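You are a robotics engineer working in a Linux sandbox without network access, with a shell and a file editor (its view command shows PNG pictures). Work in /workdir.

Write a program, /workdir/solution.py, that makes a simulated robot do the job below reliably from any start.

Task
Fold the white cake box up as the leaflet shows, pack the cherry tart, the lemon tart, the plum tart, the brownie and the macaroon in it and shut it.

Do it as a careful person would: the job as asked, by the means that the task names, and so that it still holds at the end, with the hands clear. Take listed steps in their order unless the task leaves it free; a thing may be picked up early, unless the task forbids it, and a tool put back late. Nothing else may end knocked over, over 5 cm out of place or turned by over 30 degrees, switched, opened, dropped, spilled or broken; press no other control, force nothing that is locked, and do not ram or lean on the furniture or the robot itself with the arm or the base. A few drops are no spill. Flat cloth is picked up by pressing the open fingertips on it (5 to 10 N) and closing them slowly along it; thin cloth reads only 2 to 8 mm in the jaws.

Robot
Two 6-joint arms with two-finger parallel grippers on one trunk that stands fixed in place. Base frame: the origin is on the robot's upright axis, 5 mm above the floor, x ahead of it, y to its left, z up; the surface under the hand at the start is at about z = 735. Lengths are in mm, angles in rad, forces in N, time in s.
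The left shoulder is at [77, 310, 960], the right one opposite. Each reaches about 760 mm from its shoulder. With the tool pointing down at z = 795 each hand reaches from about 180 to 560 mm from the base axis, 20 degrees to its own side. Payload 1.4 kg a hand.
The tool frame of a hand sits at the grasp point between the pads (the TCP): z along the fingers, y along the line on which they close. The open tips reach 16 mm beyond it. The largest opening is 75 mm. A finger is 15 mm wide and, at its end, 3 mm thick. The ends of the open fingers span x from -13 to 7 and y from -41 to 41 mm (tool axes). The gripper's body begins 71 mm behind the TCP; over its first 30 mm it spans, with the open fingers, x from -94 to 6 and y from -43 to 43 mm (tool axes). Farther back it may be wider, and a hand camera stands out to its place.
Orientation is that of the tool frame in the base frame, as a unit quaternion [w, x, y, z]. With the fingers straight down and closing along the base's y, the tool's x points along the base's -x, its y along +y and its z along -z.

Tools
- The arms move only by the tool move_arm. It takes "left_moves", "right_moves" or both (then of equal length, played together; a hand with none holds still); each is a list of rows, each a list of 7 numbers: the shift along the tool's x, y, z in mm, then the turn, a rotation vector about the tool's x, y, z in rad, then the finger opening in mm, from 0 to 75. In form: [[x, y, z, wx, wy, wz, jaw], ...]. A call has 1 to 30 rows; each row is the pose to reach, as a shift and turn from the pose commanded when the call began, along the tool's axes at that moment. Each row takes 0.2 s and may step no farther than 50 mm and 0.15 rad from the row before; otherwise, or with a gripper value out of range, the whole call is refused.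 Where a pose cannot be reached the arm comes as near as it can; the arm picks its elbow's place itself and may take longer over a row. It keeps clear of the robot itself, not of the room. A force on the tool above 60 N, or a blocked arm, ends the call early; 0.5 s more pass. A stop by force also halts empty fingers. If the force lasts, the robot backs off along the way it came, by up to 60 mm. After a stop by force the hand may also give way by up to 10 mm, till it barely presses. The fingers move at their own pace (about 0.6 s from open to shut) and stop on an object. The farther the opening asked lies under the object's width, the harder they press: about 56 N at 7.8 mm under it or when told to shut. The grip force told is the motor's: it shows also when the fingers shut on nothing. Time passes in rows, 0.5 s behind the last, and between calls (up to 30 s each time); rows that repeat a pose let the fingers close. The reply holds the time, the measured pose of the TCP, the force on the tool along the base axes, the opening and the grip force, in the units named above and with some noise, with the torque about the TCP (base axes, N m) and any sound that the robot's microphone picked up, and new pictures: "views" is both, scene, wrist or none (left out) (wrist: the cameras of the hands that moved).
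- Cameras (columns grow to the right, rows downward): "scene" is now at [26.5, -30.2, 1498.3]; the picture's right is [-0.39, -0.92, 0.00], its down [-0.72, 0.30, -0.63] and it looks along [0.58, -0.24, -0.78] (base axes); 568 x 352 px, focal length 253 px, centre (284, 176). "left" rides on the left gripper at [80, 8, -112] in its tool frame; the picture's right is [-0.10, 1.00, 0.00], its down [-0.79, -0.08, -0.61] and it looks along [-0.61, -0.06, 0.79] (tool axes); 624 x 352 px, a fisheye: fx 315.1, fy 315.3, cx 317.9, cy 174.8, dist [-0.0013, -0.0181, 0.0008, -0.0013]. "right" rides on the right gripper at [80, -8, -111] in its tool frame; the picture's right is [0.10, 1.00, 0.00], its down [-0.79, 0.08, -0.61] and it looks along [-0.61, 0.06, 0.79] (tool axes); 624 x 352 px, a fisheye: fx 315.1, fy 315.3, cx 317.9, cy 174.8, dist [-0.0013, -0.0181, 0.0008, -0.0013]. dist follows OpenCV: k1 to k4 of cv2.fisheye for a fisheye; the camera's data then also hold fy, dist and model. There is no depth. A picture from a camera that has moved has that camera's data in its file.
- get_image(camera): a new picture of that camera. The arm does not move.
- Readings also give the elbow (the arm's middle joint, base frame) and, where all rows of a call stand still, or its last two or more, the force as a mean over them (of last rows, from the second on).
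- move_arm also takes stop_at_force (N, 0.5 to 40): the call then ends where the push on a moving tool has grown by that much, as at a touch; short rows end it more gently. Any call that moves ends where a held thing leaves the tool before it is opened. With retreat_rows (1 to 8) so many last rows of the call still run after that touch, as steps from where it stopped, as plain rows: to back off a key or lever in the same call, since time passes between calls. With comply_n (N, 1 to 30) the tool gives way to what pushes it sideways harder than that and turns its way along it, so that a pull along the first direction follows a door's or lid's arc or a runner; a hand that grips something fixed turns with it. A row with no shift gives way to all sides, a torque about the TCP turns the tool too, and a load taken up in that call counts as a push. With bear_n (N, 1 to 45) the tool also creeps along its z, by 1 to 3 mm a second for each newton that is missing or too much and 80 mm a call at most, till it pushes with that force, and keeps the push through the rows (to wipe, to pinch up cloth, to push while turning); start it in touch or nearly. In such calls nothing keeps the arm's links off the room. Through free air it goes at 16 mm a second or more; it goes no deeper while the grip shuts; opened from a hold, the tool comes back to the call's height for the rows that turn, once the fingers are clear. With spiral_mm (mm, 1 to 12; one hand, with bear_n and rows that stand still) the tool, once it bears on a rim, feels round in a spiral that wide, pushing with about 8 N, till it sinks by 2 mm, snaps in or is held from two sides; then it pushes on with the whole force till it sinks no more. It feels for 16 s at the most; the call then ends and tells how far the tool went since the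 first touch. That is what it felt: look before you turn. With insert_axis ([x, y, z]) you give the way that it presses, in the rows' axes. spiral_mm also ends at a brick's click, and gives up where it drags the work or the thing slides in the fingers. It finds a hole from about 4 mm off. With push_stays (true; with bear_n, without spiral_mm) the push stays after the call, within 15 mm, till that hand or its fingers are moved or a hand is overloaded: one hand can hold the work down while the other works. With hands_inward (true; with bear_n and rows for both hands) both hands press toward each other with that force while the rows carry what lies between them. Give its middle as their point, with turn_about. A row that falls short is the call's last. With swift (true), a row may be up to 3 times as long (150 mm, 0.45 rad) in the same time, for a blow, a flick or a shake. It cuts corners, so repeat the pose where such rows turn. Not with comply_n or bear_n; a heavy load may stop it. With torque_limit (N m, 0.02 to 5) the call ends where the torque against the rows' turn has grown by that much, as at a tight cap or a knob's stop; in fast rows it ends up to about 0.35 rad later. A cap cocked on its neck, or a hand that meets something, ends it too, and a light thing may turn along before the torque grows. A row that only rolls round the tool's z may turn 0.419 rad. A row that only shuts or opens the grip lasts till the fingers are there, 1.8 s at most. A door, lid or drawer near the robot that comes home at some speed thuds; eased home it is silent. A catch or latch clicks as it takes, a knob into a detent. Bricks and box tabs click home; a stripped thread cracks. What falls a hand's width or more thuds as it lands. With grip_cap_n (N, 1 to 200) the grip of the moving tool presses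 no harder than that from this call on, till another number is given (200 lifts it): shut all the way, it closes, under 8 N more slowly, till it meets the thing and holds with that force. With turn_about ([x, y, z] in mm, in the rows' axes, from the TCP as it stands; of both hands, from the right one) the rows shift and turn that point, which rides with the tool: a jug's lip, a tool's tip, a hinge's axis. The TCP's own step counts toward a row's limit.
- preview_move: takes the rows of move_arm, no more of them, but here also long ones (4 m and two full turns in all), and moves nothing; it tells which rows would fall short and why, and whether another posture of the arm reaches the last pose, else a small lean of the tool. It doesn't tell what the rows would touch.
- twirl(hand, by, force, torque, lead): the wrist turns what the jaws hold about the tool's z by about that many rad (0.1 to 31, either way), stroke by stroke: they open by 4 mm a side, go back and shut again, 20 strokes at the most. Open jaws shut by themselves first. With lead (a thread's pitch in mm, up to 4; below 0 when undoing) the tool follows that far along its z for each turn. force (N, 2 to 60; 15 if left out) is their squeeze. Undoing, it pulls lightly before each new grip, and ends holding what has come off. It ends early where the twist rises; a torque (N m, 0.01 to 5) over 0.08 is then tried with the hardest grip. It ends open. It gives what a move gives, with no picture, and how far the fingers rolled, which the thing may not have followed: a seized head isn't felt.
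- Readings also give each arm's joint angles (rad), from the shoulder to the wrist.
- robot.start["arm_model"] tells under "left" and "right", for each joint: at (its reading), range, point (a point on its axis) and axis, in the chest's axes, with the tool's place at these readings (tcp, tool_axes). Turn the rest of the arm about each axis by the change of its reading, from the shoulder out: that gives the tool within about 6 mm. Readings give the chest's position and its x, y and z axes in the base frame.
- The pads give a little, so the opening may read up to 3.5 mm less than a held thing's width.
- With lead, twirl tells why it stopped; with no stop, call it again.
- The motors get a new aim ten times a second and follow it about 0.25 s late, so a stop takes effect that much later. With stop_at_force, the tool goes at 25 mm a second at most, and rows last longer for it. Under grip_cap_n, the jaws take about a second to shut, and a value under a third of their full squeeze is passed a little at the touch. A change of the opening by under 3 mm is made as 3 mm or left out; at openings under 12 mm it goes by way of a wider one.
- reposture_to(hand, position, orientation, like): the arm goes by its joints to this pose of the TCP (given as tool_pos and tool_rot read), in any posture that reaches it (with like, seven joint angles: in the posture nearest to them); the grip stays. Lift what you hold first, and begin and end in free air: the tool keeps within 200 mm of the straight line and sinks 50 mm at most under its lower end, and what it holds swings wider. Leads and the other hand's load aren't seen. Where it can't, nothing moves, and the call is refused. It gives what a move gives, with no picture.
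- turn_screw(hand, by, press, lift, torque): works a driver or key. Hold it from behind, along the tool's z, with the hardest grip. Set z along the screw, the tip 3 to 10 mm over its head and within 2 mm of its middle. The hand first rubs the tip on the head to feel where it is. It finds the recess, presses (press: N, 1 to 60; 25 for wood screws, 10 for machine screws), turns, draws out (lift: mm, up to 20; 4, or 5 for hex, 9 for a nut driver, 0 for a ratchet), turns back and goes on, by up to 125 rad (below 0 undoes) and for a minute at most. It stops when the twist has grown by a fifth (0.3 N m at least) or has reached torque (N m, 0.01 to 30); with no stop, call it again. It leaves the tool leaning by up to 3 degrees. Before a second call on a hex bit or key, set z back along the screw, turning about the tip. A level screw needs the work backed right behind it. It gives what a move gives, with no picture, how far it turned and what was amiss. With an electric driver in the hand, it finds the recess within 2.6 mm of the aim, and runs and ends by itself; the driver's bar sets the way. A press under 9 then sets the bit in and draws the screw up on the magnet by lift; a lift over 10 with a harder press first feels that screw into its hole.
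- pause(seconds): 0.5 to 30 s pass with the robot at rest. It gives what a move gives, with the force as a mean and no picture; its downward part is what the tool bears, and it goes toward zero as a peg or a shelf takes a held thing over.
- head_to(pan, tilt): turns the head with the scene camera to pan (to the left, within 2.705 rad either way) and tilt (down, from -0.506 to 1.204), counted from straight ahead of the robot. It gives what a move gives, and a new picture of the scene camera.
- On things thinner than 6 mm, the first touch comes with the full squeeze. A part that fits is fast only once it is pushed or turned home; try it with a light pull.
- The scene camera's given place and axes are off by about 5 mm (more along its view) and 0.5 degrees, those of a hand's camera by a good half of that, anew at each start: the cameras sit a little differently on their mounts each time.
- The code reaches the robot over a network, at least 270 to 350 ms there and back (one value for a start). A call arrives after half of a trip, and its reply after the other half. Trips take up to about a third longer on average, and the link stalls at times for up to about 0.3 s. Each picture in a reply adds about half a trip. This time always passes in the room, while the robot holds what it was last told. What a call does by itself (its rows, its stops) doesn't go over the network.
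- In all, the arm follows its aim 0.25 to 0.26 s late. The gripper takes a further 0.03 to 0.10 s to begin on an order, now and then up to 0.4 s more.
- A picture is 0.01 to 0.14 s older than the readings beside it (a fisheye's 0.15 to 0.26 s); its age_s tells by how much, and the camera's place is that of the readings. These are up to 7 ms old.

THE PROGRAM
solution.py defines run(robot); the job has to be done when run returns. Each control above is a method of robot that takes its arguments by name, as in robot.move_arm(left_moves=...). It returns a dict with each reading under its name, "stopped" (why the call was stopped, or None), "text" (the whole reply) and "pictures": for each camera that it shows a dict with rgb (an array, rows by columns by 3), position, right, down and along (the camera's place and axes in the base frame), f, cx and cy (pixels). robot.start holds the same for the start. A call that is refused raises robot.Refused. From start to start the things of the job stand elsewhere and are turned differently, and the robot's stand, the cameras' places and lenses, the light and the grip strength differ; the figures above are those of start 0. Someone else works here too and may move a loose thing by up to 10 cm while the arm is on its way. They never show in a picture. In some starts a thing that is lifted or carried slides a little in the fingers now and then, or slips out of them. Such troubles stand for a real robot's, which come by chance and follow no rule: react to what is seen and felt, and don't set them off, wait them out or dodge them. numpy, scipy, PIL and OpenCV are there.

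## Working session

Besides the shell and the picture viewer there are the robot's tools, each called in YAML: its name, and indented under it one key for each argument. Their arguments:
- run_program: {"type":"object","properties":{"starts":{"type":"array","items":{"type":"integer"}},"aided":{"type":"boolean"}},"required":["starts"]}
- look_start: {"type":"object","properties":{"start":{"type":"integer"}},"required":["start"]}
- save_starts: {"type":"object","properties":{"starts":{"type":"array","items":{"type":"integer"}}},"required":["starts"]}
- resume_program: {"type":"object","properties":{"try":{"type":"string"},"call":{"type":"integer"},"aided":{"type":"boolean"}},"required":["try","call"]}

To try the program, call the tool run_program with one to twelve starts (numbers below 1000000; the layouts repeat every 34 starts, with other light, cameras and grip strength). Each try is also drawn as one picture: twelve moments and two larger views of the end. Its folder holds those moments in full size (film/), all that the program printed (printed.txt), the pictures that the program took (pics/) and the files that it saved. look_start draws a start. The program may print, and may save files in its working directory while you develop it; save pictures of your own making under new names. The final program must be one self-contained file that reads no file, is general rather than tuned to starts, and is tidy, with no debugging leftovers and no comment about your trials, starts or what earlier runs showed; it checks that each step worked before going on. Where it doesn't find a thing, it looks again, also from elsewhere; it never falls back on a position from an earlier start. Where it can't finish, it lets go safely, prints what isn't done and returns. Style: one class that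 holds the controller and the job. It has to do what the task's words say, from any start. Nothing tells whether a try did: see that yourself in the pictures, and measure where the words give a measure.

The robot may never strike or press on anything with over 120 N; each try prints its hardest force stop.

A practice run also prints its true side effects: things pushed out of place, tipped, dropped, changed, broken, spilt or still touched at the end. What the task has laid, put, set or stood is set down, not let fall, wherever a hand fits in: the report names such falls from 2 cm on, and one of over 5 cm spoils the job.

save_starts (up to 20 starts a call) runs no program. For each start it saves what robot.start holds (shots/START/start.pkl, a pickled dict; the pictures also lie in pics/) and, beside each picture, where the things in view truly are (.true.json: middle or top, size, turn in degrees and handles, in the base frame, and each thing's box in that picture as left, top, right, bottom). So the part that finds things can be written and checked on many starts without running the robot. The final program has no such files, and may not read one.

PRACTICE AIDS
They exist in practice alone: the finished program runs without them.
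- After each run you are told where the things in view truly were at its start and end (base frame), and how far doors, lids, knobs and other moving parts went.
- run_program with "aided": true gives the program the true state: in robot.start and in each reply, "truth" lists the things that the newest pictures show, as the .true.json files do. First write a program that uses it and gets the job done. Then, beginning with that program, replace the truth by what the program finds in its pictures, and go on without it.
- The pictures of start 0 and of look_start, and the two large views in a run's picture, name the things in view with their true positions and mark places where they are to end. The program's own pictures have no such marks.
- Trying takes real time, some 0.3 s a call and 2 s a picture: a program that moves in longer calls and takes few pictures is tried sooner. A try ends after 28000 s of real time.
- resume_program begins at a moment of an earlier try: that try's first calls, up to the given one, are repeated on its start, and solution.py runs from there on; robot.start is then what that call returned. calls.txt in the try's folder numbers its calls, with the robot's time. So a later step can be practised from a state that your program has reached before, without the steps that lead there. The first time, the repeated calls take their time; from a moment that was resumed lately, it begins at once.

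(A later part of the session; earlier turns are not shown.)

```bash
cd /workdir; cat > dev/p0_head.py <<'E'
"""Folds the cake box as its leaflet shows, packs the five pastries in it and shuts it.

Lengths are in mm and poses are 4x4 matrices. The box frame has its origin on the table under the
middle of the box's floor, u towards the box's right side, v towards its back and z up.
"""
import cv2
import numpy as np
from scipy.spatial.transform import Rotation

HANDS = ('left', 'right')
UP = np.array([0., 0., 1.])


def rotation(vector):
    return cv2.Rodrigues(np.asarray(vector, float))[0]


def rotvec(matrix):
    return Rotation.from_matrix(matrix).as_rotvec()


def unit(v):
    v = np.asarray(v, float)
    return v / (np.linalg.norm(v, axis=-1, keepdims=True) + 1e-12)


def about(axis, degrees):
    return rotation(unit(axis) * np.radians(degrees))


def pose(R=np.eye(3), p=(0, 0, 0)):
    M = np.eye(4)
    M[:3, :3], M[:3, 3] = R, p
    return M


def inverse(M):
    return pose(M[:3, :3].T, -M[:3, :3].T @ M[:3, 3])


def apply(M, points):
    return np.asarray(points, float) @ M[:3, :3].T + M[:3, 3]


def nudged(M, twist):
    """The pose shifted by twist[:3] and turned on the spot by twist[3:]."""
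    return pose(rotation(twist[3:]) @ M[:3, :3], M[:3, 3] + twist[:3])


def gap(A, B):
    """The twist that nudges pose A into pose B."""
    return np.r_[B[:3, 3] - A[:3, 3], rotvec(B[:3, :3] @ A[:3, :3].T)]


def inside(polygon, points):
    a = np.asarray(polygon, float)
    b = np.roll(a, -1, 0)
    x, y = points[:, 0, None], points[:, 1, None]
    cross = (b[:, 0] - a[:, 0]) * (y - a[:, 1]) / (b[:, 1] - a[:, 1] + 1e-12) + a[:, 0]
    return (((a[:, 1] > y) != (b[:, 1] > y)) & (x < cross)).sum(1) % 2 == 1


def project(picture, points):
    """Pixels of points that are given in the camera's own frame."""
    x, y, z = points[..., 0], points[..., 1], points[..., 2]
    if picture.get('model') == 'fisheye':
        r = np.hypot(x, y) + 1e-9
        angle = np.arctan2(r, z)
        scale = angle * np.polyval([*picture['dist'][::-1], 1], np.minimum(angle, 1.4) ** 2) / r
    else:
        scale = 1 / np.maximum(z, 1.)
    return np.stack([picture['cx'] + picture['f'] * scale * x,
                     picture['cy'] + picture.get('fy', picture['f']) * scale * y], -1)


def rays(picture, pixels):
    """Unit rays through pixels, in the camera's own frame."""
    pixels = np.asarray(pixels, float)
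    x = (pixels[..., 0] - picture['cx']) / picture['f']
    y = (pixels[..., 1] - picture['cy']) / picture.get('fy', picture['f'])
    if picture.get('model') != 'fisheye':
        return unit(np.stack([x, y, np.ones_like(x)], -1))
    angle = r = np.hypot(x, y) + 1e-9
    for _ in range(6):
        angle = r / np.polyval([*picture['dist'][::-1], 1], angle ** 2)
    return np.stack([np.sin(angle) * x / r, np.sin(angle) * y / r, np.cos(angle)], -1)


def sample(image, pixels):
    pixels = np.asarray(pixels, np.float32)
    return cv2.remap(image, pixels[..., 0], pixels[..., 1], cv2.INTER_LINEAR, borderMode=cv2.BORDER_REPLICATE)


def corners(low, high):
    return np.array([[x, y, z] for x in (low[0], high[0]) for y in (low[1], high[1]) for z in (low[2], high[2])], float)


def blank_panels():
    """name: (parent, point on the crease, direction away from the crease, outline), on the flat blank."""
    def both(half):
        return half + [(-u, v) for u, v in half[::-1]]

    panels = {
        'floor': (None, None, None, both([(96.5, -86.5), (96.5, 86.5)])),
        'front': ('floor', (0, -86.5), (0, -1), both([(97.7, -127.7), (97.7, -86.5)])),
        'top': ('front', (0, -127.7), (0, -1), both([(93.7, -134.5), (93.7, -127.7)])),
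        'inner': ('top', (0, -134.5), (0, -1), both([(37.5, -172.5), (37.5, -175.2), (72, -175.2), (72, -172.5),
                                                     (91.7, -172.5), (93, -134.5)])),
        'back': ('floor', (0, 86.5), (0, 1), both([(96.5, 86.5), (96.5, 127.5)])),
        'lid': ('back', (0, 127.5), (0, 1), both([(92.3, 127.5), (92.3, 290.5)])),
        'flap': ('lid', (0, 290.5), (0, 1), both([(86.2, 290.5), (75.2, 323.5)]))}
    for name, s in (('R', 1), ('L', -1)):
        def mirrored(points):
            return [(s * u, v) for u, v in points][::s]

        panels['side' + name] = ('floor', (s * 96.5, 0), (s, 0), mirrored(
            [(96.5, -83.2), (137.5, -83.2), (137.5, 83.2), (96.5, 83.2)]))
        panels['fear' + name] = ('side' + name, (s * 117, -83.2), (0, -1), mirrored(
            [(99.8, -135.3), (124.3, -135.3), (135.4, -117.5), (135.4, -83.2), (99.8, -83.2)]))
        panels['bear' + name] = ('side' + name, (s * 117, 83.2), (0, 1), mirrored(
            [(99.5, 83.2), (135.4, 83.2), (135.4, 112.7), (124.3, 130.8), (99.5, 130.8)]))
        panels['wing' + name] = ('lid', (s * 92.3, 209), (s, 0), mirrored(
            [(92.3, 132), (102, 135.8), (111, 145.2), (118.3, 155.8), (124.8, 170), (124.8, 271), (92.3, 284)]))
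    return panels


CARD = 3.
PANELS = blank_panels()
NAMES = list(PANELS)
SLOTS = [[(s * 36.5, -77.6), (s * 72.8, -77.6), (s * 72.8, -81.4), (s * 36.5, -81.4)][::s] for s in (1, -1)]

# One finger in the tool frame with the jaws shut, and the friction of each joint as a lag in rad.
FINGER = np.array([[6.5, 0, 16], [6.5, 2.5, 16], [-5.5, 0, 16], [-5.5, 2.5, 16], [7, 0, -66], [7, 25, -66],
                   [7, 25, -50], [7, 8, -12], [-56, 0, -36], [-56, 20, -40], [-94, 0, -55], [-94, 25, -55]], float)
JOINT_LAG = np.array([.005, .011, .010, .008, .008, .008])

# Layout of the filter's state: the box's pose, each arm's joint offsets and remaining pose error,
# the scene camera's pose error and the angles of the creases (degrees).
BOX = slice(0, 6)
OFFSETS = {'left': slice(6, 12), 'right': slice(18, 24)}
SLACK = {'left': slice(12, 18), 'right': slice(24, 30), 'scene': slice(30, 36)}
CREASE = {name: 35 + i for i, name in enumerate(NAMES) if i}
SLACK_SD = np.array([1.5, 1.5, 1.5, .006, .006, .006])


class Trouble(Exception):
    """A step that could not be done."""

E
cat > dev/p1_arm.py <<'E'

class CakeBoxPacker:
    def __init__(self, robot):
        self.robot = robot
        self.reading = dict(robot.start)
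        self.model, self.aim, self.aim_joints, self.jaw, self.goal = {}, {}, {}, {}, {}
        self.mount = {hand: np.zeros(3) for hand in HANDS}
        self.x = np.zeros(35 + len(NAMES))
        offsets = [.015, .025, .025, .035, .035, .05]
        self.P = np.diag(np.r_[[300, 300, 12, .001, .001, 2], offsets, SLACK_SD, offsets, SLACK_SD,
                               [5, 5, 7, .009, .009, .009], [.01] * (len(NAMES) - 1)] ** 2)
        self.x[2] = 742.
        for hand in HANDS:
            model, chest = robot.start['arm_model'][hand], np.array(robot.start['chest position'])
            at, span, point, axis = (np.delete(model[key], 2, 0) for key in ('at', 'range', 'point', 'axis'))
            tool = pose(Rotation.from_matrix(np.transpose(model['tool_axes'])).as_matrix(), model['tcp'] + chest)
            span = span + [.04, -.04]
            span[2, 0] = .42
            self.model[hand] = dict(at=at, span=span, point=point + chest, axis=unit(axis), tool=tool)
            self.aim[hand], self.aim_joints[hand], self.goal[hand] = tool, at, tool
            self.jaw[hand] = 75.
        self.rims = self.rim_points()

    # ------------------------------------------------------------------ kinematics

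    def forward(self, hand, q):
        """The tool's pose at these joint angles, the Jacobian, and a point on each joint's axis."""
        model = self.model[hand]
        R, t = np.eye(3), np.zeros(3)
        points, axes = np.empty((6, 3)), np.empty((6, 3))
        for i, (point, axis) in enumerate(zip(model['point'], model['axis'])):
            points[i], axes[i] = R @ point + t, R @ axis
            R = R @ rotation(axis * (q[i] - model['at'][i]))
            t = points[i] - R @ point
        tool = pose(R, t) @ model['tool']
        return tool, np.vstack([np.cross(axes, tool[:3, 3] - points).T, axes.T]), points

    def solve(self, hand, target, q):
        """Joint readings, near q, that truly put the tool at the target; None if there are none."""
        offsets, span = self.x[OFFSETS[hand]], self.model[hand]['span']
        target = nudged(target, -self.x[SLACK[hand]])
        weight = np.array([1, 1, 1, 200, 200, 200.])
        for _ in range(25):
            tool, J, _ = self.forward(hand, q + offsets)
            error = gap(tool, target) * weight
            if np.abs(error).max() < .1:
                return q
            J = J * weight[:, None]
            step = np.linalg.solve(J.T @ J + 20 * np.eye(6), J.T @ error)
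            q, before = np.clip(q + step * min(1, .5 / np.abs(step).max()), *span.T), q
            if np.abs(q - before).max() < 1e-5:
                break
        return None

    def joints(self, hand):
        return np.delete(self.reading[hand + '_joint angles'], 2)

    def read_tool(self, hand):
        return pose(self.forward(hand, self.joints(hand))[0][:3, :3], self.reading[hand + '_tool_pos'])

    def tool(self, hand, x=None):
        """Where the tool truly is, as far as the filter knows."""
        x = self.x if x is None else x
        q = self.joints(hand)
        bent = gap(self.forward(hand, q)[0], self.forward(hand, q + x[OFFSETS[hand]])[0])
        return nudged(nudged(self.read_tool(hand), bent), x[SLACK[hand]])

    # ------------------------------------------------------------------ motion

    def call(self, name, **arguments):
        before = {hand: self.read_tool(hand) for hand in HANDS}
        reply = getattr(self.robot, name)(**arguments)
        self.reading.update(reply)
        for hand in HANDS:
            moved = gap(before[hand], self.read_tool(hand))
            keep = np.exp(-np.linalg.norm(moved[:3]) / 200 - np.linalg.norm(moved[3:]))
            part = SLACK[hand]
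            self.x[part] *= keep
            self.P[part] *= keep
            self.P[:, part] *= keep
            self.P[part, part] += np.diag((1 - keep ** 2) * SLACK_SD ** 2)
        return reply

    def steps(self, hand, waypoints, speed):
        """Waypoints (pose, jaw[, speed]) cut into rows; speed is in mm a second."""
        rows, here, jaw = [], self.goal[hand], self.jaw[hand]
        for target, opening, *own in waypoints:
            opening = jaw if opening is None else opening
            twist, stride = gap(here, target), .2 * (own[0] if own else speed)
            turn = min(.1, stride / 120)
            count = int(np.ceil(max(np.linalg.norm(twist[:3]) / min(stride, 36), np.linalg.norm(twist[3:]) / turn, 1)))
            rows += [(nudged(here, twist * k / count), opening) for k in range(1, count + 1)]
            here, jaw = target, opening
        return rows

    def joint_path(self, hand, rows):
        path, q = [], self.aim_joints[hand]
        for target, _ in rows:
            q = self.solve(hand, target, q)
            if q is None:
                return None
            path.append(q)
        return path

    def move(self, speed=150., hold=0, views=None, **waypoints):
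        """Takes one or both hands through true poses, leading each joint by its friction."""
        rows = {hand: self.steps(hand, way, speed) for hand, way in waypoints.items()}
        count = max(map(len, rows.values())) + hold
        aims = {}
        for hand in rows:
            rows[hand] += rows[hand][-1:] * (count - len(rows[hand]))
            path = self.joint_path(hand, rows[hand])
            if path is None:
                raise Trouble(f'the {hand} arm cannot reach a pose')
            aims[hand], at, lead = [], self.joints(hand), 0.
            for q in path:
                want = np.clip((q - at) / .003, -1, 1)
                lead = np.where(np.abs(want) > .1, want, .6 * lead)
                aims[hand].append(q + lead * JOINT_LAG)
                at = np.clip(at, aims[hand][-1] - JOINT_LAG, aims[hand][-1] + JOINT_LAG)
        for first in range(0, count, 30):
            last = min(first + 30, count)
            arguments = {'views': views} if views and last == count else {}
            for hand in rows:
                back = inverse(self.aim[hand])
                moves = [back @ self.forward(hand, q)[0] for q in aims[hand][first:last]]
                arguments[hand + '_moves'] = [[*map(float, M[:3, 3]), *map(float, rotvec(M[:3, :3])), float(jaw)]
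                                              for M, (_, jaw) in zip(moves, rows[hand][first:last])]
            reply = self.call('move_arm', **arguments)
            for hand in rows:
                self.aim_joints[hand] = aims[hand][last - 1]
                self.aim[hand] = self.forward(hand, self.aim_joints[hand])[0]
                self.goal[hand], self.jaw[hand] = rows[hand][last - 1]
            if reply['stopped'] or 'out of reach' in reply['text']:
                for hand in rows:
                    self.aim_joints[hand], self.aim[hand] = self.joints(hand), self.read_tool(hand)
                    self.goal[hand] = self.tool(hand)
                raise Trouble(f"a move ended early ({reply['stopped'] or 'out of reach'})")
        return reply
E
cat > dev/p2_see.py <<'E'

    # ------------------------------------------------------------------ the box's model

    def box(self, x=None):
        return nudged(np.eye(4), np.r_[(self.x if x is None else x)[:5], 0]) @ pose(
            rotation(UP * (self.x if x is None else x)[5]))

    def angle(self, name):
        return self.x[CREASE[name]]

    def panel_poses(self, x=None):
        """Each panel's pose in the box frame."""
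        x = self.x if x is None else x
        poses = {'floor': np.eye(4)}
        for name in NAMES[1:]:
            parent, point, away, _ = PANELS[name]
            point = np.array([*point, CARD / 2])
            R = rotation(np.array([away[1], -away[0], 0]) * np.radians(x[CREASE[name]]))
            poses[name] = poses[parent] @ pose(R, point - R @ point)
        return poses

    @staticmethod
    def carried(name):
        """Indices of a panel and of all that hang on it."""
        return [NAMES.index(name)] + [i for other in NAMES if PANELS[other][0] == name
                                      for i in CakeBoxPacker.carried(other)]

    @staticmethod
    def rim_points():
        """Points along the blank's cut edges: panel index, u, v and the outward normal."""
        rows = []
        for index, name in enumerate(NAMES):
            for outline in SLOTS if name == 'floor' else [PANELS[name][3]]:
                outline = np.array(outline, float)
                for a, b in zip(outline, np.roll(outline, -1, 0)):
                    count = int(np.linalg.norm(b - a) / 4 + .1)
                    if count:
                        normal = unit([b[1] - a[1], a[0] - b[0]])
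                        points = a + np.outer((np.arange(count) + .5) / count, b - a)
                        joined = np.any([inside(PANELS[other][3], points + .5 * normal)
                                         for other in NAMES if other != name], 0)
                        rows += [(index, *point, *normal) for point in points[~joined]]
        return np.array(rows)

    def visible_rims(self, eye, x):
        """The rim points that an eye sees, all in the box frame: panel index, point, normal, tangent."""
        poses = np.array(list(self.panel_poses(x).values()))
        index = self.rims[:, 0].astype(int)
        eyes = np.array([apply(inverse(M), eye) for M in poses])
        flat = np.c_[self.rims[:, 1:3], np.where(eyes[index, 2] > CARD / 2, CARD, 0.)]
        points = np.einsum('nij,nj->ni', poses[index, :3, :3], flat) + poses[index, :3, 3]
        normals = np.einsum('nij,nj->ni', poses[index, :3, :2], self.rims[:, 3:5])
        seen = np.abs(eyes[index, 2] - CARD / 2) > .08 * np.linalg.norm(points - eye, axis=1)
        for i, name in enumerate(NAMES):
            local = apply(inverse(poses[i]), points)
            t = (eyes[i, 2] - CARD / 2) / (eyes[i, 2] - local[:, 2] + 1e-9)
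            behind = np.flatnonzero((t > 0) & (t < .99) & (index != i) & seen)
            hits = eyes[i] + t[behind, None] * (local[behind] - eyes[i])
            seen[behind[inside(PANELS[name][3], hits)]] = False
        return index[seen], points[seen], normals[seen], np.cross(poses[index, :3, 2], normals)[seen]

    # ------------------------------------------------------------------ seeing

    def camera(self, name, picture, x=None):
        """A camera's true pose."""
        x = self.x if x is None else x
        axes = np.transpose([picture['right'], picture['down'], picture['along']])
        told = pose(Rotation.from_matrix(axes).as_matrix(), picture['position'])
        if name == 'scene':
            return nudged(told, x[SLACK[name]])
        return self.tool(name, x) @ pose(p=self.mount[name]) @ inverse(self.read_tool(name)) @ told

    @staticmethod
    def hand_parts(jaw):
        """Convex parts of a hand, in its tool frame."""
        wide = max(43, jaw / 2 + 25)
        return [(FINGER + [0, jaw / 2, 0]) * [1, s, 1] for s in (1, -1)] + [
            corners((-94, -wide, -100), (7, wide, -62)), corners((-78, -34, -190), (-10, 34, -100)),
            corners((-10, -20, -126), (95, 20, -98))]

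    def hidden(self, name, picture):
        """The pixels that the robot itself covers."""
        mask = np.zeros(picture['rgb'].shape[:2], np.uint8)
        to_camera = inverse(self.camera(name, picture))
        for hand in HANDS:
            parts = self.hand_parts(self.reading[hand + '_gripper_width'])
            parts = [apply(self.tool(hand), part) for part in (parts[:3] if hand == name else parts)]
            if hand != name:
                points = self.forward(hand, self.joints(hand))[2]
                ball = corners((-36, -36, -36), (36, 36, 36))
                parts += [np.vstack([a + ball, b + ball]) for a, b in zip(points[:-1], points[1:])]
            for part in parts:
                part = apply(to_camera, part)
                share = np.linspace(0, 1, 4)[:, None, None, None]
                part = (part[:, None] * share + part[None] * (1 - share)).reshape(-1, 3)
                part = part[part[:, 2] > 20]
                if len(part) > 2:
                    pixels = np.clip(project(picture, part), -3000, 3000).astype(np.int32)
                    cv2.fillConvexPoly(mask, cv2.convexHull(pixels), 1)
        grow = 5 if name == 'scene' else 11
        return cv2.dilate(mask, np.ones((grow, grow), np.uint8)).astype(np.float32)

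    @staticmethod
    def whiteness(picture):
        rgb = picture['rgb'].astype(np.float32)
        return np.log(cv2.GaussianBlur((rgb.min(2) + rgb.mean(2)) / 2, (0, 0), .7) + 60)

    def view_of_rims(self, name, picture, mask, x):
        """The rim points in a picture: panel index, base-frame point, pixel, outward pixel normal, weight."""
        camera, box = self.camera(name, picture, x), self.box(x)
        index, points, normals, tangents = self.visible_rims(apply(inverse(box), camera[:3, 3]), x)
        to_camera = inverse(camera) @ box
        local = apply(to_camera, points)
        pixels = project(picture, local)
        along = project(picture, apply(to_camera, points + tangents)) - pixels
        across = unit(np.c_[along[:, 1], -along[:, 0]])
        across *= np.sign(((project(picture, apply(to_camera, points + normals)) - pixels) * across).sum(1))[:, None]
        keep = np.all((pixels > 3) & (pixels < np.array(mask.shape[::-1]) - 4), 1) & (unit(local)[:, 2] > .5)
        keep[keep] = mask[pixels[keep, 1].astype(int), pixels[keep, 0].astype(int)] == 0
        weight = np.minimum(1, np.linalg.norm(along, axis=1) * 4 / 3)
        return index[keep], apply(box, points[keep]), pixels[keep], across[keep], weight[keep]

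    @staticmethod
    def edges_near(white, mask, pixels, across, reach):
        """For each pixel the way to the nearest good drop from card to background, and its strength."""
        steps = np.arange(-reach - 2, reach + 3.)
        line = pixels[:, None] + steps[None, :, None] * across[:, None]
        aside = 1.5 * np.c_[-across[:, 1], across[:, 0]][:, None]
        profile = (sample(white, line) + sample(white, line + aside) + sample(white, line - aside)) / 3
        drop = (profile[:, :-2] - profile[:, 2:]) * (sample(mask, line)[:, 1:-1] == 0)
        peak = (drop[:, 1:-1] >= drop[:, :-2]) & (drop[:, 1:-1] > drop[:, 2:])
        merit = peak * np.minimum(drop[:, 1:-1], .2) * (1 - .5 * (steps[2:-2] / reach) ** 2)
        best, row = merit.argmax(1), np.arange(len(pixels))
        a, b, c = drop[row, best], drop[row, best + 1], drop[row, best + 2]
        way = steps[2:-2][best] + np.clip(.5 * (a - c) / (a - 2 * b + c - 1e-9), -.5, .5)
        return way, np.clip((b - .04) / .08, 0, 1) * (merit.max(1) > 0)

    def edge_jacobian(self, name, picture, x, index, points, pixels, across):
        """How far each rim pixel moves along its normal for each part of the state."""
        camera, box = self.camera(name, picture, x), self.box(x)
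        to_camera = inverse(camera)
        slope = np.stack([((project(picture, apply(to_camera, points + .1 * e)) - pixels) * across).sum(1) * 10
                          for e in np.eye(3)], 1)
        J = np.zeros((len(points), len(x)))
        J[:, BOX] = np.c_[slope, np.cross(points - box[:3, 3], slope)]
        centre = camera[:3, 3] if name == 'scene' else self.tool(name, x)[:3, 3]
        J[:, SLACK[name]] = -np.c_[slope, np.cross(points - centre, slope)]
        if name != 'scene':
            J[:, OFFSETS[name]] = J[:, SLACK[name]] @ self.forward(name, self.joints(name))[1]
        for crease, M in list(self.panel_poses(x).items())[1:]:
            _, point, away, _ = PANELS[crease]
            axis, point = (box @ M)[:3, :3] @ [away[1], -away[0], 0], apply(box @ M, [*point, CARD / 2])
            swing = (np.cross(axis, points - point) * slope).sum(1) * np.pi / 180
            J[:, CREASE[crease]] = swing * np.isin(index, self.carried(crease))
        return J

    def fit(self, views, x, reaches):
        """Fits the state to the card's edges in the views, starting from x.

        Returns the state, its covariance, and for each panel the weight of its rim that was found and in view.
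        """
        prior = np.linalg.inv(self.P)
        tally = np.zeros((2, len(NAMES)))
        for reach in reaches:
            parts = []
            for name, picture, white, mask in views:
                index, points, pixels, across, weight = self.view_of_rims(name, picture, mask, x)
                if len(index):
                    near = max(2, reach // 3) if name == 'scene' else reach
                    way, strength = self.edges_near(white, mask, pixels, across, near)
                    J = self.edge_jacobian(name, picture, x, index, points, pixels, across)
                    parts.append((J, way, strength, weight, index, np.full(len(way), near)))
            if not parts:
                return self.x, self.P, tally
            J, way, strength, weight, index, near = (np.concatenate(part) for part in zip(*parts))
            step = np.zeros(len(x))
            for share in (1, 1 / 2, 1 / 3, 1 / 4, 1 / 4):
                w = strength * weight / (1 + ((way - J @ step) / (share * near + .3)) ** 2) ** 2 / np.maximum(2, near / 2) ** 2
                information = J.T @ (J * w[:, None]) + prior
                step = np.linalg.solve(information, J.T @ (w * way) - prior @ (x - self.x))
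            x = x + step
        found = (strength > .2) & (np.abs(way - J @ step) < 1.5)
        tally = np.array([np.bincount(index, weight * found, len(NAMES)), np.bincount(index, weight, len(NAMES))])
        return x, np.linalg.inv(information), tally

    def views(self, pictures):
        return [(name, picture, self.whiteness(picture), self.hidden(name, picture))
                for name, picture in pictures.items()]

    def loosen(self, shift=0., turn=0., **creases):
        """Tells the filter that the box may have slid, or that creases are near new angles: name=(angle, spread)."""
        self.P[[0, 1, 5], [0, 1, 5]] += np.array([shift, shift, np.radians(turn)]) ** 2
        for name, (angle, spread) in creases.items():
            i = CREASE[name]
            self.P[i] = self.P[:, i] = 0
            self.x[i], self.P[i, i] = angle, spread ** 2
E
cat > dev/dbg.py <<'E'

import pickle, time
from PIL import Image
np.set_printoptions(precision=1,suppress=True,linewidth=220)
TN={'right front ear':'fearR','left front ear':'fearL','right back ear':'bearR','left back ear':'bearL','right side':'sideR','left side':'sideL','front wall':'front','wall top':'top','inner wall':'inner','back wall':'back','lid':'lid','lid flap':'flap','right lid wing':'wingR','left lid wing':'wingL'}
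class Dev(CakeBoxPacker):
    def __init__(s,robot):
        s.log=[]; s.truth={}; s.tt={}; s.n=0; s.ncall=0; s.tag=''
        super().__init__(robot); s.note(robot.start); s.log.append(('start',robot.start,None))
    def note(s,r):
        for t in r.get('truth',[]):
            n=t['name'].replace('white cake box ',''); n=TN.get(n,n); s.truth[n]=t; s.tt[n]=s.ncall
    def call(s,name,**a):
        r=super().call(name,**a); s.ncall+=1; s.note(r)
        s.log.append((name,r,dict(x=s.x.copy(),P=s.P.astype(np.float32) if r.get('pictures') else None,tag=s.tag,args=a,mount=dict(s.mount))))
        for l in r['text'].split('\n'):
            if ('sound' in l or 'reach' in l or 'heard' in l or 'click' in l) : print('  !!',s.ncall,l[:150])
        if r['stopped']: print('  !! stopped',s.ncall,r['stopped'])
        return r
    def tangles(s,fresh=True):
        return ' '.join(f"{n}={s.truth[n]['now']:.0f}" for n in NAMES[1:] if n in s.truth and (s.tt[n]==s.ncall or not fresh) and abs(s.truth[n]['now'])>=.5)
    def tbox(s):
        b=s.truth.get('white cake box'); return f"box{[int(v) for v in b['centre']]} y{b['yaw']:.0f} t{b['tilt']}"
    def truth_init(s):
        b=s.truth['white cake box']; s.x[:3]=np.array(b['centre'])-[0,0,1.5]; s.x[5]=np.radians(b['yaw'])
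        s.P[[0,1,2,5],[0,1,2,5]]=np.array([.5,.5,.5,.005])**2
    def truth_angles(s,sd=1):
        s.loosen(**{n:(s.truth[n]['now'],sd) for n in NAMES[1:] if n in s.truth})
    def overlay(s,name,pic,x=None,k=2):
        x=s.x if x is None else x; mask=s.hidden(name,pic)
        im=cv2.resize(pic['rgb'],None,fx=k,fy=k,interpolation=cv2.INTER_CUBIC)
        cs,_=cv2.findContours(cv2.resize(mask.astype(np.uint8),None,fx=k,fy=k),cv2.RETR_LIST,cv2.CHAIN_APPROX_NONE); cv2.drawContours(im,cs,-1,(0,0,255),1)
        idx,P,uv,n,w=s.view_of_rims(name,pic,mask,x)
        if len(idx):
            way,st=s.edges_near(s.whiteness(pic),mask,uv,n,3)
            for p,g in zip(uv,(st>.2)&(abs(way)<1.5)): cv2.circle(im,tuple(int(v) for v in (p+.5)*k),1,(0,255,0) if g else (255,0,0),-1)
        return im
    def save(s):
        pickle.dump(s.log,open('log.pkl','wb'))
    def inbox(s,h,tip=(0.5,0,16)):
        return apply(inverse(s.box())@s.tool(h),tip)
    def say(s,tag,h,tip=(0.5,0,16)):
        g=apply(inverse(s.box())@s.goal[h],tip)
        print(f"{s.ncall:3d} {tag}: goal",g,'is',s.inbox(h,tip),'F',s.box()[:3,:3].T@s.reading[h+'_ft_force'],s.tangles(),s.tbox() if s.tt.get('white cake box')==s.ncall else '')
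    def see(s,r,reaches=(24,16,10,6,4,3),only=None):
        v=s.views({k:p for k,p in r['pictures'].items() if only is None or k in only})
        s.x,s.P,t=s.fit(v,s.x.copy(),reaches); print('   fit',t.sum(1),'box',s.x[:3],round(np.degrees(s.x[5]),1))
    def at(s,p,xdir,lean=(0,0),tip=(0.5,0,16)):
        """box-frame tip position; xdir: tool x heading (deg, box frame); lean: (u,v) degrees that the hand leans toward"""
        R=about(UP,xdir)@np.diag([1.,-1,-1]); R=rotation(np.radians([-lean[1],lean[0],0]))@R
        return s.box()@pose(R,np.array(p,float)-R@tip)
E
cat > dev/exp.py <<'E'
def run(robot):
    s=Dev(robot)
    try: exp(s)
    except Exception as e:
        import traceback; traceback.print_exc(file=__import__('sys').stdout)
    s.save()
def exp(s):
    s.truth_init()
    s.see(s.robot.start,only=['right'])
    r=s.move(right=[(s.at((-40,200,150),0),0)],hold=2,views='wrist'); s.see(r)
    r=s.move(left=[(s.at((0,-60,150),-70,(0,-20)),0)],hold=2,views='wrist'); s.see(r)
    r=s.move(left=[(s.at((0,-50,25),-70,(0,-25)),0)],hold=2,views='wrist'); s.see(r); s.say('hover','left')
    for z in (10,6,3,0,-3,-6,-10):
        s.move(left=[(s.at((0,-50,z),-70,(0,-25)),0)],speed=40); s.say('press','left')
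    tip=(0.5,37.5,16)
    def P(u,z,lean=8): return s.at((u,40,z),-90+0,(-lean,0),tip)
    s.move(right=[(s.at((-40,200,120),70),75)])
    tip=(0.5,-37.5,16)
    def P(u,z,lean=-6): return s.at((u,50,z),90,(lean,0),tip)
    print(P(-150,30))
    r=s.move(right=[(P(-150,60,0),75),(P(-150,25),75)],hold=2,views='wrist'); s.see(r); s.say('hover','right',tip)
    for z in (6,2,-1,-3):
        s.move(right=[(P(-146,z),75)],speed=40); s.say('down','right',tip)
    for u in (-140,-136,-132):
        s.move(right=[(P(u,-2),75)],speed=30,views='wrist'); s.say('in',  'right',tip)
    for a in (10,20,30,45,60):
        t=np.radians(a); rad=35
        s.move(right=[(P(-96.5-rad*np.cos(t),rad*np.sin(t)),75)],speed=30,views='wrist'); s.say(f'arc{a}','right',tip)
    s.move(right=[(P(-150,30),75)],speed=30,views='both'); s.say('off','right',tip)
    s.call('pause',seconds=5); s.call('get_image',camera='right'); s.say('wait','right',tip)
E
cat > dev/mk.sh <<'E'
#!/bin/bash
cd /workdir; cat dev/p[0-9]*_*.py dev/dbg.py > dev/lib.py; cat dev/lib.py ${1:-dev/exp.py} > solution.py; python3 -c "import solution"
E
chmod +x dev/mk.sh; dev/mk.sh
cat > dev/fake.py <<'E'
"""kinematic stand-in for the robot, to catch slips in the code before a real try"""
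import sys,pickle,copy; sys.path.insert(0,'/workdir'); sys.path.insert(0,'/workdir/dev')
import numpy as np, json, os
import solution as S
class Fake:
    class Refused(Exception): pass
    def __init__(s,n):
        s.start=pickle.load(open(f'/workdir/shots/{n}/start.pkl','rb'))
        s.start['truth']=[t for c in('scene','left','right') for t in json.load(open(f'/workdir/shots/{n}/pics/000_{c}.true.json'))['things']]
        s.r={k:v for k,v in s.start.items() if k!='pictures'}; s.k=S.CakeBoxPacker(s); s.T=dict(s.k.aim); s.q=dict(s.k.aim_joints)
        for h in S.HANDS: s.k.model[h]['span']=s.k.model[h]['span']+[-.04,.04]
    def rep(s): return {**s.r,'pictures':{}}
    def move_arm(s,views=None,**kw):
        for h in S.HANDS:
            rows=kw.get(h+'_moves')
            if not rows: continue
            assert len(rows)<=30; prev=np.eye(4)
            for r in rows:
                M=S.pose(S.rotation(r[3:6]),r[:3]); g=S.gap(prev,M); prev=M
                assert np.linalg.norm(g[:3])<=50 and np.linalg.norm(g[3:])<=.15,g
                s.q[h]=s.k.solve(h,s.T[h]@M,s.q[h]); assert s.q[h] is not None
            s.T[h]=s.T[h]@M; s.r[h+'_joint angles']=np.insert(s.q[h],2,0).tolist(); s.r[h+'_tool_pos']=s.T[h][:3,3].tolist(); s.r[h+'_gripper_width']=r[6]
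        return s.rep()
    def __getattr__(s,n): return lambda **k: s.rep()
if __name__=='__main__':
    os.chdir('/tmp'); S.run(Fake(int(sys.argv[1])))
E
python3 dev/fake.py 2 | tail -32 | cut -c1-150
```

```text
   fit [326.6 330.3] box [365.  -82.9 745.5] -158.1
   fit [0. 0.] box [365.  -82.9 745.5] -158.1
   fit [0. 0.] box [365.  -82.9 745.5] -158.1
   fit [0. 0.] box [365.  -82.9 745.5] -158.1
  3 hover: goal [  0. -50.  25.] is [  0.6 -51.3  22.7] F [-0.3 -0.4 -2. ]  box[365, -83, 747] y-158 t0
  4 press: goal [  0. -50.  10.] is [  1.6 -54.2   3.2] F [-0.3 -0.4 -2. ]  box[365, -83, 747] y-158 t0
  5 press: goal [ -0. -50.   6.] is [ -2.5 -43.7  10.9] F [-0.3 -0.4 -2. ]  box[365, -83, 747] y-158 t0
  6 press: goal [ -0. -50.   3.] is [  2.6 -55.3  -4.1] F [-0.3 -0.4 -2. ]  box[365, -83, 747] y-158 t0
  7 press: goal [ -0. -50.   0.] is [ -3.6 -42.4   8.1] F [-0.3 -0.4 -2. ]  box[365, -83, 747] y-158 t0
  8 press: goal [ -0. -50.  -3.] is [  2.6 -55.3 -10.1] F [-0.3 -0.4 -2. ]  box[365, -83, 747] y-158 t0
  9 press: goal [ -0. -50.  -6.] is [ -3.7 -42.3   2. ] F [-0.3 -0.4 -2. ]  box[365, -83, 747] y-158 t0
 10 press: goal [ -0. -50. -10.] is [  2.2 -54.3 -16.8] F [-0.3 -0.4 -2. ]  box[365, -83, 747] y-158 t0
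[[  0.4  -0.9  -0.1 489.6]
 [ -0.9  -0.4  -0.  -86.1]
 [  0.    0.1  -1.  795.4]
 [  0.    0.    0.    1. ]]
   fit [0. 0.] box [365.  -82.9 745.5] -158.1
 12 hover: goal [-150.   50.   25.] is [-149.7   50.4   23.8] F [-0.4 -0.6  0.6]  box[365, -83, 747] y-158 t0
 13 down: goal [-146.   50.    6.] is [-144.4   48.7    3. ] F [-0.4 -0.6  0.6]  box[365, -83, 747] y-158 t0
 14 down: goal [-146.   50.    2.] is [-148.6   51.3   -1.1] F [-0.4 -0.6  0.6]  box[365, -83, 747] y-158 t0
 15 down: goal [-146.   50.   -1.] is [-146.    49.2    2.3] F [-0.4 -0.6  0.6]  box[365, -83, 747] y-158 t0
 16 down: goal [-146.   50.   -3.] is [-147.6   50.6   -6.3] F [-0.4 -0.6  0.6]  box[365, -83, 747] y-158 t0
 17 in: goal [-140.   50.   -2.] is [-141.    49.9    1.1] F [-0.4 -0.6  0.6]  box[365, -83, 747] y-158 t0
 18 in: goal [-136.   50.   -2.] is [-136.9   48.6    0.5] F [-0.4 -0.6  0.6]  box[365, -83, 747] y-158 t0
 19 in: goal [-132.   50.   -2.] is [-132.8   49.9    1.3] F [-0.4 -0.6  0.6]  box[365, -83, 747] y-158 t0
 20 arc10: goal [-131.    50.     6.1] is [-130.4   50.6   10.3] F [-0.4 -0.6  0.6]  box[365, -83, 747] y-158 t0
 21 arc20: goal [-129.4   50.    12. ] is [-126.1   50.1   15. ] F [-0.4 -0.6  0.6]  box[365, -83, 747] y-158 t0
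 22 arc30: goal [-126.8   50.    17.5] is [-124.3   49.8   20. ] F [-0.4 -0.6  0.6]  box[365, -83, 747] y-158 t0
 23 arc45: goal [-121.2   50.    24.7] is [-121.2   48.9   27.6] F [-0.4 -0.6  0.6]  box[365, -83, 747] y-158 t0
 24 arc60: goal [-114.    50.    30.3] is [-114.3   48.2   32.7] F [-0.4 -0.6  0.6]  box[365, -83, 747] y-158 t0
 25 off: goal [-150.   50.   30.] is [-149.5   53.    27.2] F [-0.4 -0.6  0.6]  box[365, -83, 747] y-158 t0
 27 wait: goal [-150.   50.   30.] is [-149.5   53.    27.2] F [-0.4 -0.6  0.6]  box[365, -83, 747] y-158 t0
```

```bash
cd /workdir; sed -i 's/(0,-50,z)/(45,-55,z)/; s/(0,-50,25)/(45,-55,25)/; /print(P(-150,30))/d' dev/exp.py; python3 - <<'E'
s=open('dev/fake.py').read()
s=s.replace("s.q=dict(s.k.aim_joints)","s.q=dict(s.k.aim_joints); s.a=dict(s.q)")
s=s.replace("assert s.q[h] is not None","assert s.q[h] is not None; s.a[h]=np.clip(s.a[h],s.q[h]-S.JOINT_LAG,s.q[h]+S.JOINT_LAG)")
s=s.replace("np.insert(s.q[h],2,0).tolist(); s.r[h+'_tool_pos']=s.T[h][:3,3].tolist()","np.insert(s.a[h],2,0).tolist(); s.r[h+'_tool_pos']=s.k.forward(h,s.a[h])[0][:3,3].tolist()")
open('dev/fake.py','w').write(s)
E
dev/mk.sh; python3 dev/fake.py 2 | tail -2 | cut -c1-150
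```

```text
 25 off: goal [-150.   50.   30.] is [-149.9   50.1   30. ] F [-0.4 -0.6  0.6]  box[365, -83, 747] y-158 t0
 27 wait: goal [-150.   50.   30.] is [-149.9   50.1   30. ] F [-0.4 -0.6  0.6]  box[365, -83, 747] y-158 t0
```

run_program:
  starts: [2]
  aided: true

```text
start 2: the program ran to its end; ended at 52 s after 27 calls; force stops 0; side effects: cake box is still touched; picture: runs/006_start2/film.png
truly, at the start (base frame, mm): white cake box middle [365.0, -83.0, 747.0], turned -158.0 degrees; cherry tart middle [521.0, 304.0, 768.0], turned 77.0 degrees; white cake box inside top [366.0, -84.0, 748.0], turned -158.0 degrees; lemon tart middle [502.0, 226.0, 768.0], turned 114.0 degrees; plum tart middle [484.0, 148.0, 768.0], turned 151.0 degrees; brownie middle [440.0, 286.0, 769.0], turned 85.0 degrees; macaroon middle [419.0, 199.0, 770.0], turned 77.0 degrees; white cake box right front ear middle [216.0, -26.0, 747.0], turned to 0.0 degrees (shut 90.0, open 0.0); white cake box front wall middle [325.0, 17.0, 747.0], turned to -0.0 degrees (shut 90.0, open 0.0); white cake box wall top middle [316.0, 39.0, 747.0], turned to -0.0 degrees (shut 90.0, open 0.0); white cake box inner wall middle [307.0, 61.0, 747.0], turned to 0.0 degrees (shut 90.0, open 0.0); white cake box right side middle [257.0, -127.0, 747.0], turned to 0.0 degrees (shut 90.0, open 0.0); white cake box left front ear middle [433.0, 62.0, 747.0], turned to 0.0 degrees (shut 90.0, open 0.0); white cake box left side middle [474.0, -39.0, 747.0], turned to 0.0 degrees (shut 90.0, open 0.0); white cake box right back ear middle [297.0, -225.0, 747.0], turned to 0.0 degrees (shut 90.0, open 0.0); white cake box back wall middle [406.0, -182.0, 747.0],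 turned to -0.0 degrees (shut 90.0, open 0.0)
truly, at the end (base frame, mm): white cake box middle [365.0, -83.0, 747.0], turned -158.0 degrees; cherry tart middle [521.0, 304.0, 768.0], turned 77.0 degrees; white cake box inside top [366.0, -85.0, 748.0], turned -158.0 degrees; lemon tart middle [502.0, 226.0, 768.0], turned 114.0 degrees; white cake box front wall middle [325.0, 16.0, 747.0], turned to 0.0 degrees (shut 90.0, open 0.0); white cake box left side middle [474.0, -40.0, 747.0], turned to 1.3 degrees (shut 90.0, open 0.0); white cake box left back ear middle [513.0, -139.0, 747.0], turned to 0.0 degrees (shut 90.0, open 0.0); white cake box wall top middle [316.0, 38.0, 747.0], turned to -0.0 degrees (shut 90.0, open 0.0); white cake box right front ear middle [216.0, -26.0, 747.0], turned to 0.0 degrees (shut 90.0, open 0.0); white cake box right side middle [257.0, -127.0, 747.0], turned to 0.0 degrees (shut 90.0, open 0.0); white cake box inner wall middle [308.0, 60.0, 747.0], turned to -0.0 degrees (shut 90.0, open 0.0); white cake box back wall middle [405.0, -183.0, 747.0], turned to 0.0 degrees (shut 90.0, open 0.0); white cake box left front ear middle [433.0, 61.0, 747.0], turned to 0.0 degrees (shut 90.0, open 0.0); white cake box left lid wing middle [544.0, -240.0, 747.0], turned to -0.0 degrees (shut 90.0, open 0.0); white cake box right back ear middle [297.0, -226.0, 747.0], turned to 0.0 degrees (shut 90.0, open 0.0); white cake box lid middle [443.0, -278.0, 747.0], turned to -0.0 degrees (shut 90.0, open 0.0)
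truly, parts that move: white cake box right front ear turns from 90 (shut) to 0 (open) degrees: 0 at the start, 0 to 0 on the way, 0 at the end; white cake box front wall turns from 90 (shut) to 0 (open) degrees: -0 at the start, -0 to -0 on the way, 0 at the end; white cake box wall top turns from 90 (shut) to 0 (open) degrees: -0 at the start, -0 to -0 on the way, -0 at the end; white cake box inner wall turns from 90 (shut) to 0 (open) degrees: 0 at the start, 0 to 0 on the way, -0 at the end; white cake box right side turns from 90 (shut) to 0 (open) degrees: 0 at the start, 0 to 0 on the way, 0 at the end; white cake box left front ear turns from 90 (shut) to 0 (open) degrees: 0 at the start, 0 to 0 on the way, 0 at the end; white cake box left side turns from 90 (shut) to 0 (open) degrees: 0 at the start, 0 to 1.9 on the way, 1.3 at the end; white cake box right back ear turns from 90 (shut) to 0 (open) degrees: 0 at the start, 0 to 0 on the way, 0 at the end
box[365, -83, 747] y-158 t0
  4 press: goal [ 45. -55.  10.] is [ 46.  -56.8   8.9] F [-1.7 -0.4  1.2]  box[365, -83, 747] y-158 t0
  5 press: goal [ 45. -55.   6.] is [ 43.9 -52.5   6.4] F [ 2.6 -5.7  2.5]  box[365, -83, 747] y-158 t0
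  6 press: goal [ 45. -55.   3.] is [ 45.  -52.5   4.8] F [ 0.  -0.5  4.5]  box[365, -83, 747] y-158 t0
  7 press: goal [ 45. -55.   0.] is [ 43.3 -52.9   4.7] F [ 1.3 -4.7  4.5]  box[365, -83, 747] y-158 t0
  8 press: goal [ 45. -55.  -3.] is [ 44.8 -52.7   4.6] F [-0.3 -3.1  5.9]  box[365, -83, 747] y-158 t0
  9 press: goal [ 45. -55.  -6.] is [ 44.2 -52.9   4.1] F [ 1.  -3.3 10. ]  box[365, -83, 747] y-158 t0
 10 press: goal [ 45. -55. -10.] is [ 45.3 -52.5   3.8] F [-0.5 -5.5 11.6]  box[365, -83, 747] y-158 t0
   fit [153.9 160.2] box [364.3 -83.1 745.6] -158.3
 12 hover: goal [-150.4   49.9   24.9] is [-159.7   49.4   29.2] F [6.9 1.2 0.3]  box[365, -83, 747] y-158 t0
 13 down: goal [-146.   50.    6.] is [-141.2   51.1    2.4] F [-0.4 -0.8  2.6]  box[365, -83, 747] y-158 t0
 14 down: goal [-146.   50.    2.] is [-147.8   50.8    3.5] F [-5.9 -1.3 -0.6]  box[365, -83, 747] y-158 t0
 15 down: goal [-146.   50.   -1.] is [-146.4   49.4    2.2] F [0.7 0.2 1.1]  box[365, -83, 747] y-158 t0
 16 down: goal [-146.   50.   -3.] is [-148.5   50.5    1.9] F [-1.1 -0.3  1. ]  box[365, -83, 747] y-158 t0
 17 in: goal [-140.   50.   -2.] is [-147.4   49.1    2.4] F [-7.  -0.6  1.1]  box[365, -83, 747] y-158 t0
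 18 in: goal [-136.   50.   -2.] is [-146.3   49.1    2.3] F [-5.5 -1.3  0.7]  box[365, -83, 747] y-158 t0
 19 in: goal [-132.   50.   -2.] is [-142.5   49.2    2.6] F [-6.8  0.  -1.1]  box[365, -83, 747] y-158 t0
 20 arc10: goal [-131.    50.     6.1] is [-139.1   50.2    4.7] F [-11.5  -0.5  -3.8] sideL=2 box[365, -83, 747] y-158 t0
 21 arc20: goal [-129.4   50.    12. ] is [-126.7   51.9    8.1] F [-7.  -1.1 -1.3] sideL=1 box[365, -83, 747] y-158 t0
 22 arc30: goal [-126.8   50.    17.5] is [-123.3   51.1   13.5] F [-7.7 -1.9 -2. ] sideL=1 box[365, -83, 747] y-158 t0
 23 arc45: goal [-121.2   50.    24.7] is [-118.7   51.3   20.2] F [-8.9 -1.1 -1.9] sideL=1 box[365, -83, 747] y-158 t0
 24 arc60: goal [-114.    50.    30.3] is [-110.7   50.9   26.5] F [-5.7 -1.7 -1.1] sideL=1 box[365, -83, 747] y-158 t0
 25 off: goal [-150.   50.   30.] is [-149.4   51.6   32.1] F [6.5 1.4 0.3] sideL=1 box[365, -83, 747] y-158 t0
 27 wait: goal [-150.   50.   30.] is [-149.    51.3   31.1] F [6.1 1.1 0. ] sideL=1 box[365, -83, 747] y-158 t0
```

```bash
cd /workdir; cat > dev/exp.py <<'E'
def run(robot):
    s=Dev(robot)
    try: exp(s)
    except Exception as e:
        import traceback; traceback.print_exc(file=__import__('sys').stdout)
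    s.save()
def exp(s):
    s.truth_init()
    s.see(s.robot.start,only=['right'])
    r=s.move(right=[(s.at((100,200,150),0),75)],hold=2,views='wrist'); s.see(r)
    r=s.move(left=[(s.at((-30,-60,150),-70,(0,-20)),0),(s.at((-30,-55,25),-70,(0,-25)),0)],hold=2,views='wrist'); s.see(r)
    s.move(left=[(s.at((-30,-55,-22),-70,(0,-25)),0)],speed=40); s.say('press','left')
    tip=(0.5,-37.5,16)
    def P(u,z,lean): return s.at((u,30,z),-90,(lean,0),tip)
    s.move(right=[(s.at((140,100,120),-60),75)])
    for lean,depth in ((45,8),(45,16),(25,8),(25,16),(8,16),(58,8)):
        r=s.move(right=[(P(150,60,lean),75),(P(150,25,lean),75)],hold=2,views='wrist'); s.truth_angles(); s.loosen(2,.5); s.see(r)
        print('LEAN',lean,depth)
        s.move(right=[(P(146,0,lean),75),(P(137.5-depth,-1,lean),75)],speed=30,views='wrist'); s.say('in','right',tip)
        for a in (12,25,45):
            t=np.radians(a); rad=41-depth*(1-a/90)
            s.move(right=[(P(96.5+rad*np.cos(t),41*np.sin(t),lean),75)],speed=30,views='wrist'); s.say(f'arc{a}','right',tip)
        s.move(right=[(P(160,25,lean),75)],speed=60,views='wrist',hold=3); s.say('off','right',tip)
        if s.truth['sideR']['now']>1:
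            s.move(right=[(P(160,70,lean),75),(P(105,70,15),75),(P(112,30,15),75),(P(128,-8,15),75),(P(128,30,15),75)],speed=80,views='wrist',hold=3); s.say('flattened','right',tip)
E
dev/mk.sh; python3 dev/fake.py 2 | tail -2 | cut -c1-150
```

```text
    raise Trouble(f'the {hand} arm cannot reach a pose')
solution.Trouble: the right arm cannot reach a pose
```

run_program:
  starts: [2]
  aided: true

```text
start 2: the program ran to its end; ended at 15 s after 4 calls; force stops 0; side effects: cake box is still touched; picture: runs/007_start2/film.png
truly, at the start (base frame, mm): white cake box middle [365.0, -83.0, 747.0], turned -158.0 degrees; cherry tart middle [521.0, 304.0, 768.0], turned 77.0 degrees; white cake box inside top [366.0, -84.0, 748.0], turned -158.0 degrees; lemon tart middle [502.0, 226.0, 768.0], turned 114.0 degrees; plum tart middle [484.0, 148.0, 768.0], turned 151.0 degrees; brownie middle [440.0, 286.0, 769.0], turned 85.0 degrees; macaroon middle [419.0, 199.0, 770.0], turned 77.0 degrees; white cake box right front ear middle [216.0, -26.0, 747.0], turned to 0.0 degrees (shut 90.0, open 0.0); white cake box front wall middle [325.0, 17.0, 747.0], turned to -0.0 degrees (shut 90.0, open 0.0); white cake box wall top middle [316.0, 39.0, 747.0], turned to -0.0 degrees (shut 90.0, open 0.0); white cake box inner wall middle [307.0, 61.0, 747.0], turned to 0.0 degrees (shut 90.0, open 0.0); white cake box right side middle [257.0, -127.0, 747.0], turned to 0.0 degrees (shut 90.0, open 0.0); white cake box left front ear middle [433.0, 62.0, 747.0], turned to 0.0 degrees (shut 90.0, open 0.0); white cake box left side middle [474.0, -39.0, 747.0], turned to 0.0 degrees (shut 90.0, open 0.0); white cake box right back ear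 middle [297.0, -225.0, 747.0], turned to 0.0 degrees (shut 90.0, open 0.0); white cake box back wall middle [406.0, -182.0, 747.0], turned to -0.0 degrees (shut 90.0, open 0.0)
truly, at the end (base frame, mm): white cake box middle [365.0, -83.0, 747.0], turned -158.0 degrees; white cake box inside top [366.0, -84.0, 748.0], turned -158.0 degrees; plum tart middle [484.0, 148.0, 768.0], turned 151.0 degrees; macaroon middle [419.0, 199.0, 770.0], turned 77.0 degrees; white cake box front wall middle [325.0, 17.0, 747.0], turned to 0.0 degrees (shut 90.0, open 0.0); white cake box wall top middle [316.0, 39.0, 747.0], turned to 0.0 degrees (shut 90.0, open 0.0); white cake box inner wall middle [307.0, 60.0, 747.0], turned to -0.0 degrees (shut 90.0, open 0.0); white cake box left front ear middle [433.0, 62.0, 747.0], turned to 0.0 degrees (shut 90.0, open 0.0); white cake box left side middle [474.0, -39.0, 747.0], turned to 0.0 degrees (shut 90.0, open 0.0); white cake box right back ear middle [297.0, -225.0, 747.0], turned to 0.0 degrees (shut 90.0, open 0.0); white cake box right front ear middle [216.0, -26.0, 747.0], turned to 0.0 degrees (shut 90.0, open 0.0); white cake box right side middle [257.0, -127.0, 747.0], turned to 0.0 degrees (shut 90.0, open 0.0); white cake box right lid wing middle [345.0, -320.0, 747.0], turned to 0.0 degrees (shut 90.0, open 0.0); white cake box back wall middle [406.0, -182.0, 747.0], turned to -0.0 degrees (shut 90.0, open 0.0); white cake box left back ear middle [514.0, -138.0, 747.0], turned to 0.0 degrees (shut 90.0, open 0.0); white cake box lid middle [444.0, -277.0, 747.0], turned to 0.0 degrees (shut 90.0, open 0.0)
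truly, parts that move: white cake box right front ear turns from 90 (shut) to 0 (open) degrees: 0 at the start, 0 to 0 on the way, 0 at the end; white cake box front wall turns from 90 (shut) to 0 (open) degrees: -0 at the start, -0 to -0 on the way, 0 at the end; white cake box wall top turns from 90 (shut) to 0 (open) degrees: -0 at the start, -0 to -0 on the way, 0 at the end; white cake box inner wall turns from 90 (shut) to 0 (open) degrees: 0 at the start, 0 to 0 on the way, -0 at the end; white cake box right side turns from 90 (shut) to 0 (open) degrees: 0 at the start, 0 to 0 on the way, 0 at the end; white cake box left front ear turns from 90 (shut) to 0 (open) degrees: 0 at the start, 0 to 0 on the way, 0 at the end; white cake box left side turns from 90 (shut) to 0 (open) degrees: 0 at the start, 0 to 0 on the way, 0 at the end; white cake box right back ear turns from 90 (shut) to 0 (open) degrees: 0 at the start, 0 to 0 on the way, 0 at the end
   fit [326.6 330.3] box [365.  -82.9 745.5] -158.1
   fit [370.1 373.4] box [364.8 -82.9 745.5] -158.4
   fit [244.3 255.1] box [364.7 -82.8 745.5] -158.3
  3 press: goal [-30. -55. -22.] is [-28.2 -58.4   3.3] F [ 1.4 -5.2 16.3]  box[365, -83, 747] y-158 t0
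Traceback (most recent call last):
  File "solution.py", line 537, in run
    try: exp(s)
         ~~~^^^
  File "solution.py", line 551, in exp
    r=s.move(right=[(P(150,60,lean),75),(P(150,25,lean),75)],hold=2,views='wrist'); s.truth_angles(); s.loosen(2,.5); s.see(r)
  File "solution.py", line 262, in move
    raise Trouble(f'the {hand} arm cannot reach a pose')
<run_path>.Trouble: the right arm cannot reach a pose
```

```bash
cd /workdir; sed -i 's/(58,8)/(54,8)/' dev/exp.py; dev/mk.sh; for n in 20 4 16; do python3 dev/fake.py $n | tail -2 | cut -c1-150; done
```

```text
    raise Trouble(f'the {hand} arm cannot reach a pose')
solution.Trouble: the right arm cannot reach a pose
    raise Trouble(f'the {hand} arm cannot reach a pose')
solution.Trouble: the left arm cannot reach a pose
    raise Trouble(f'the {hand} arm cannot reach a pose')
solution.Trouble: the left arm cannot reach a pose
```

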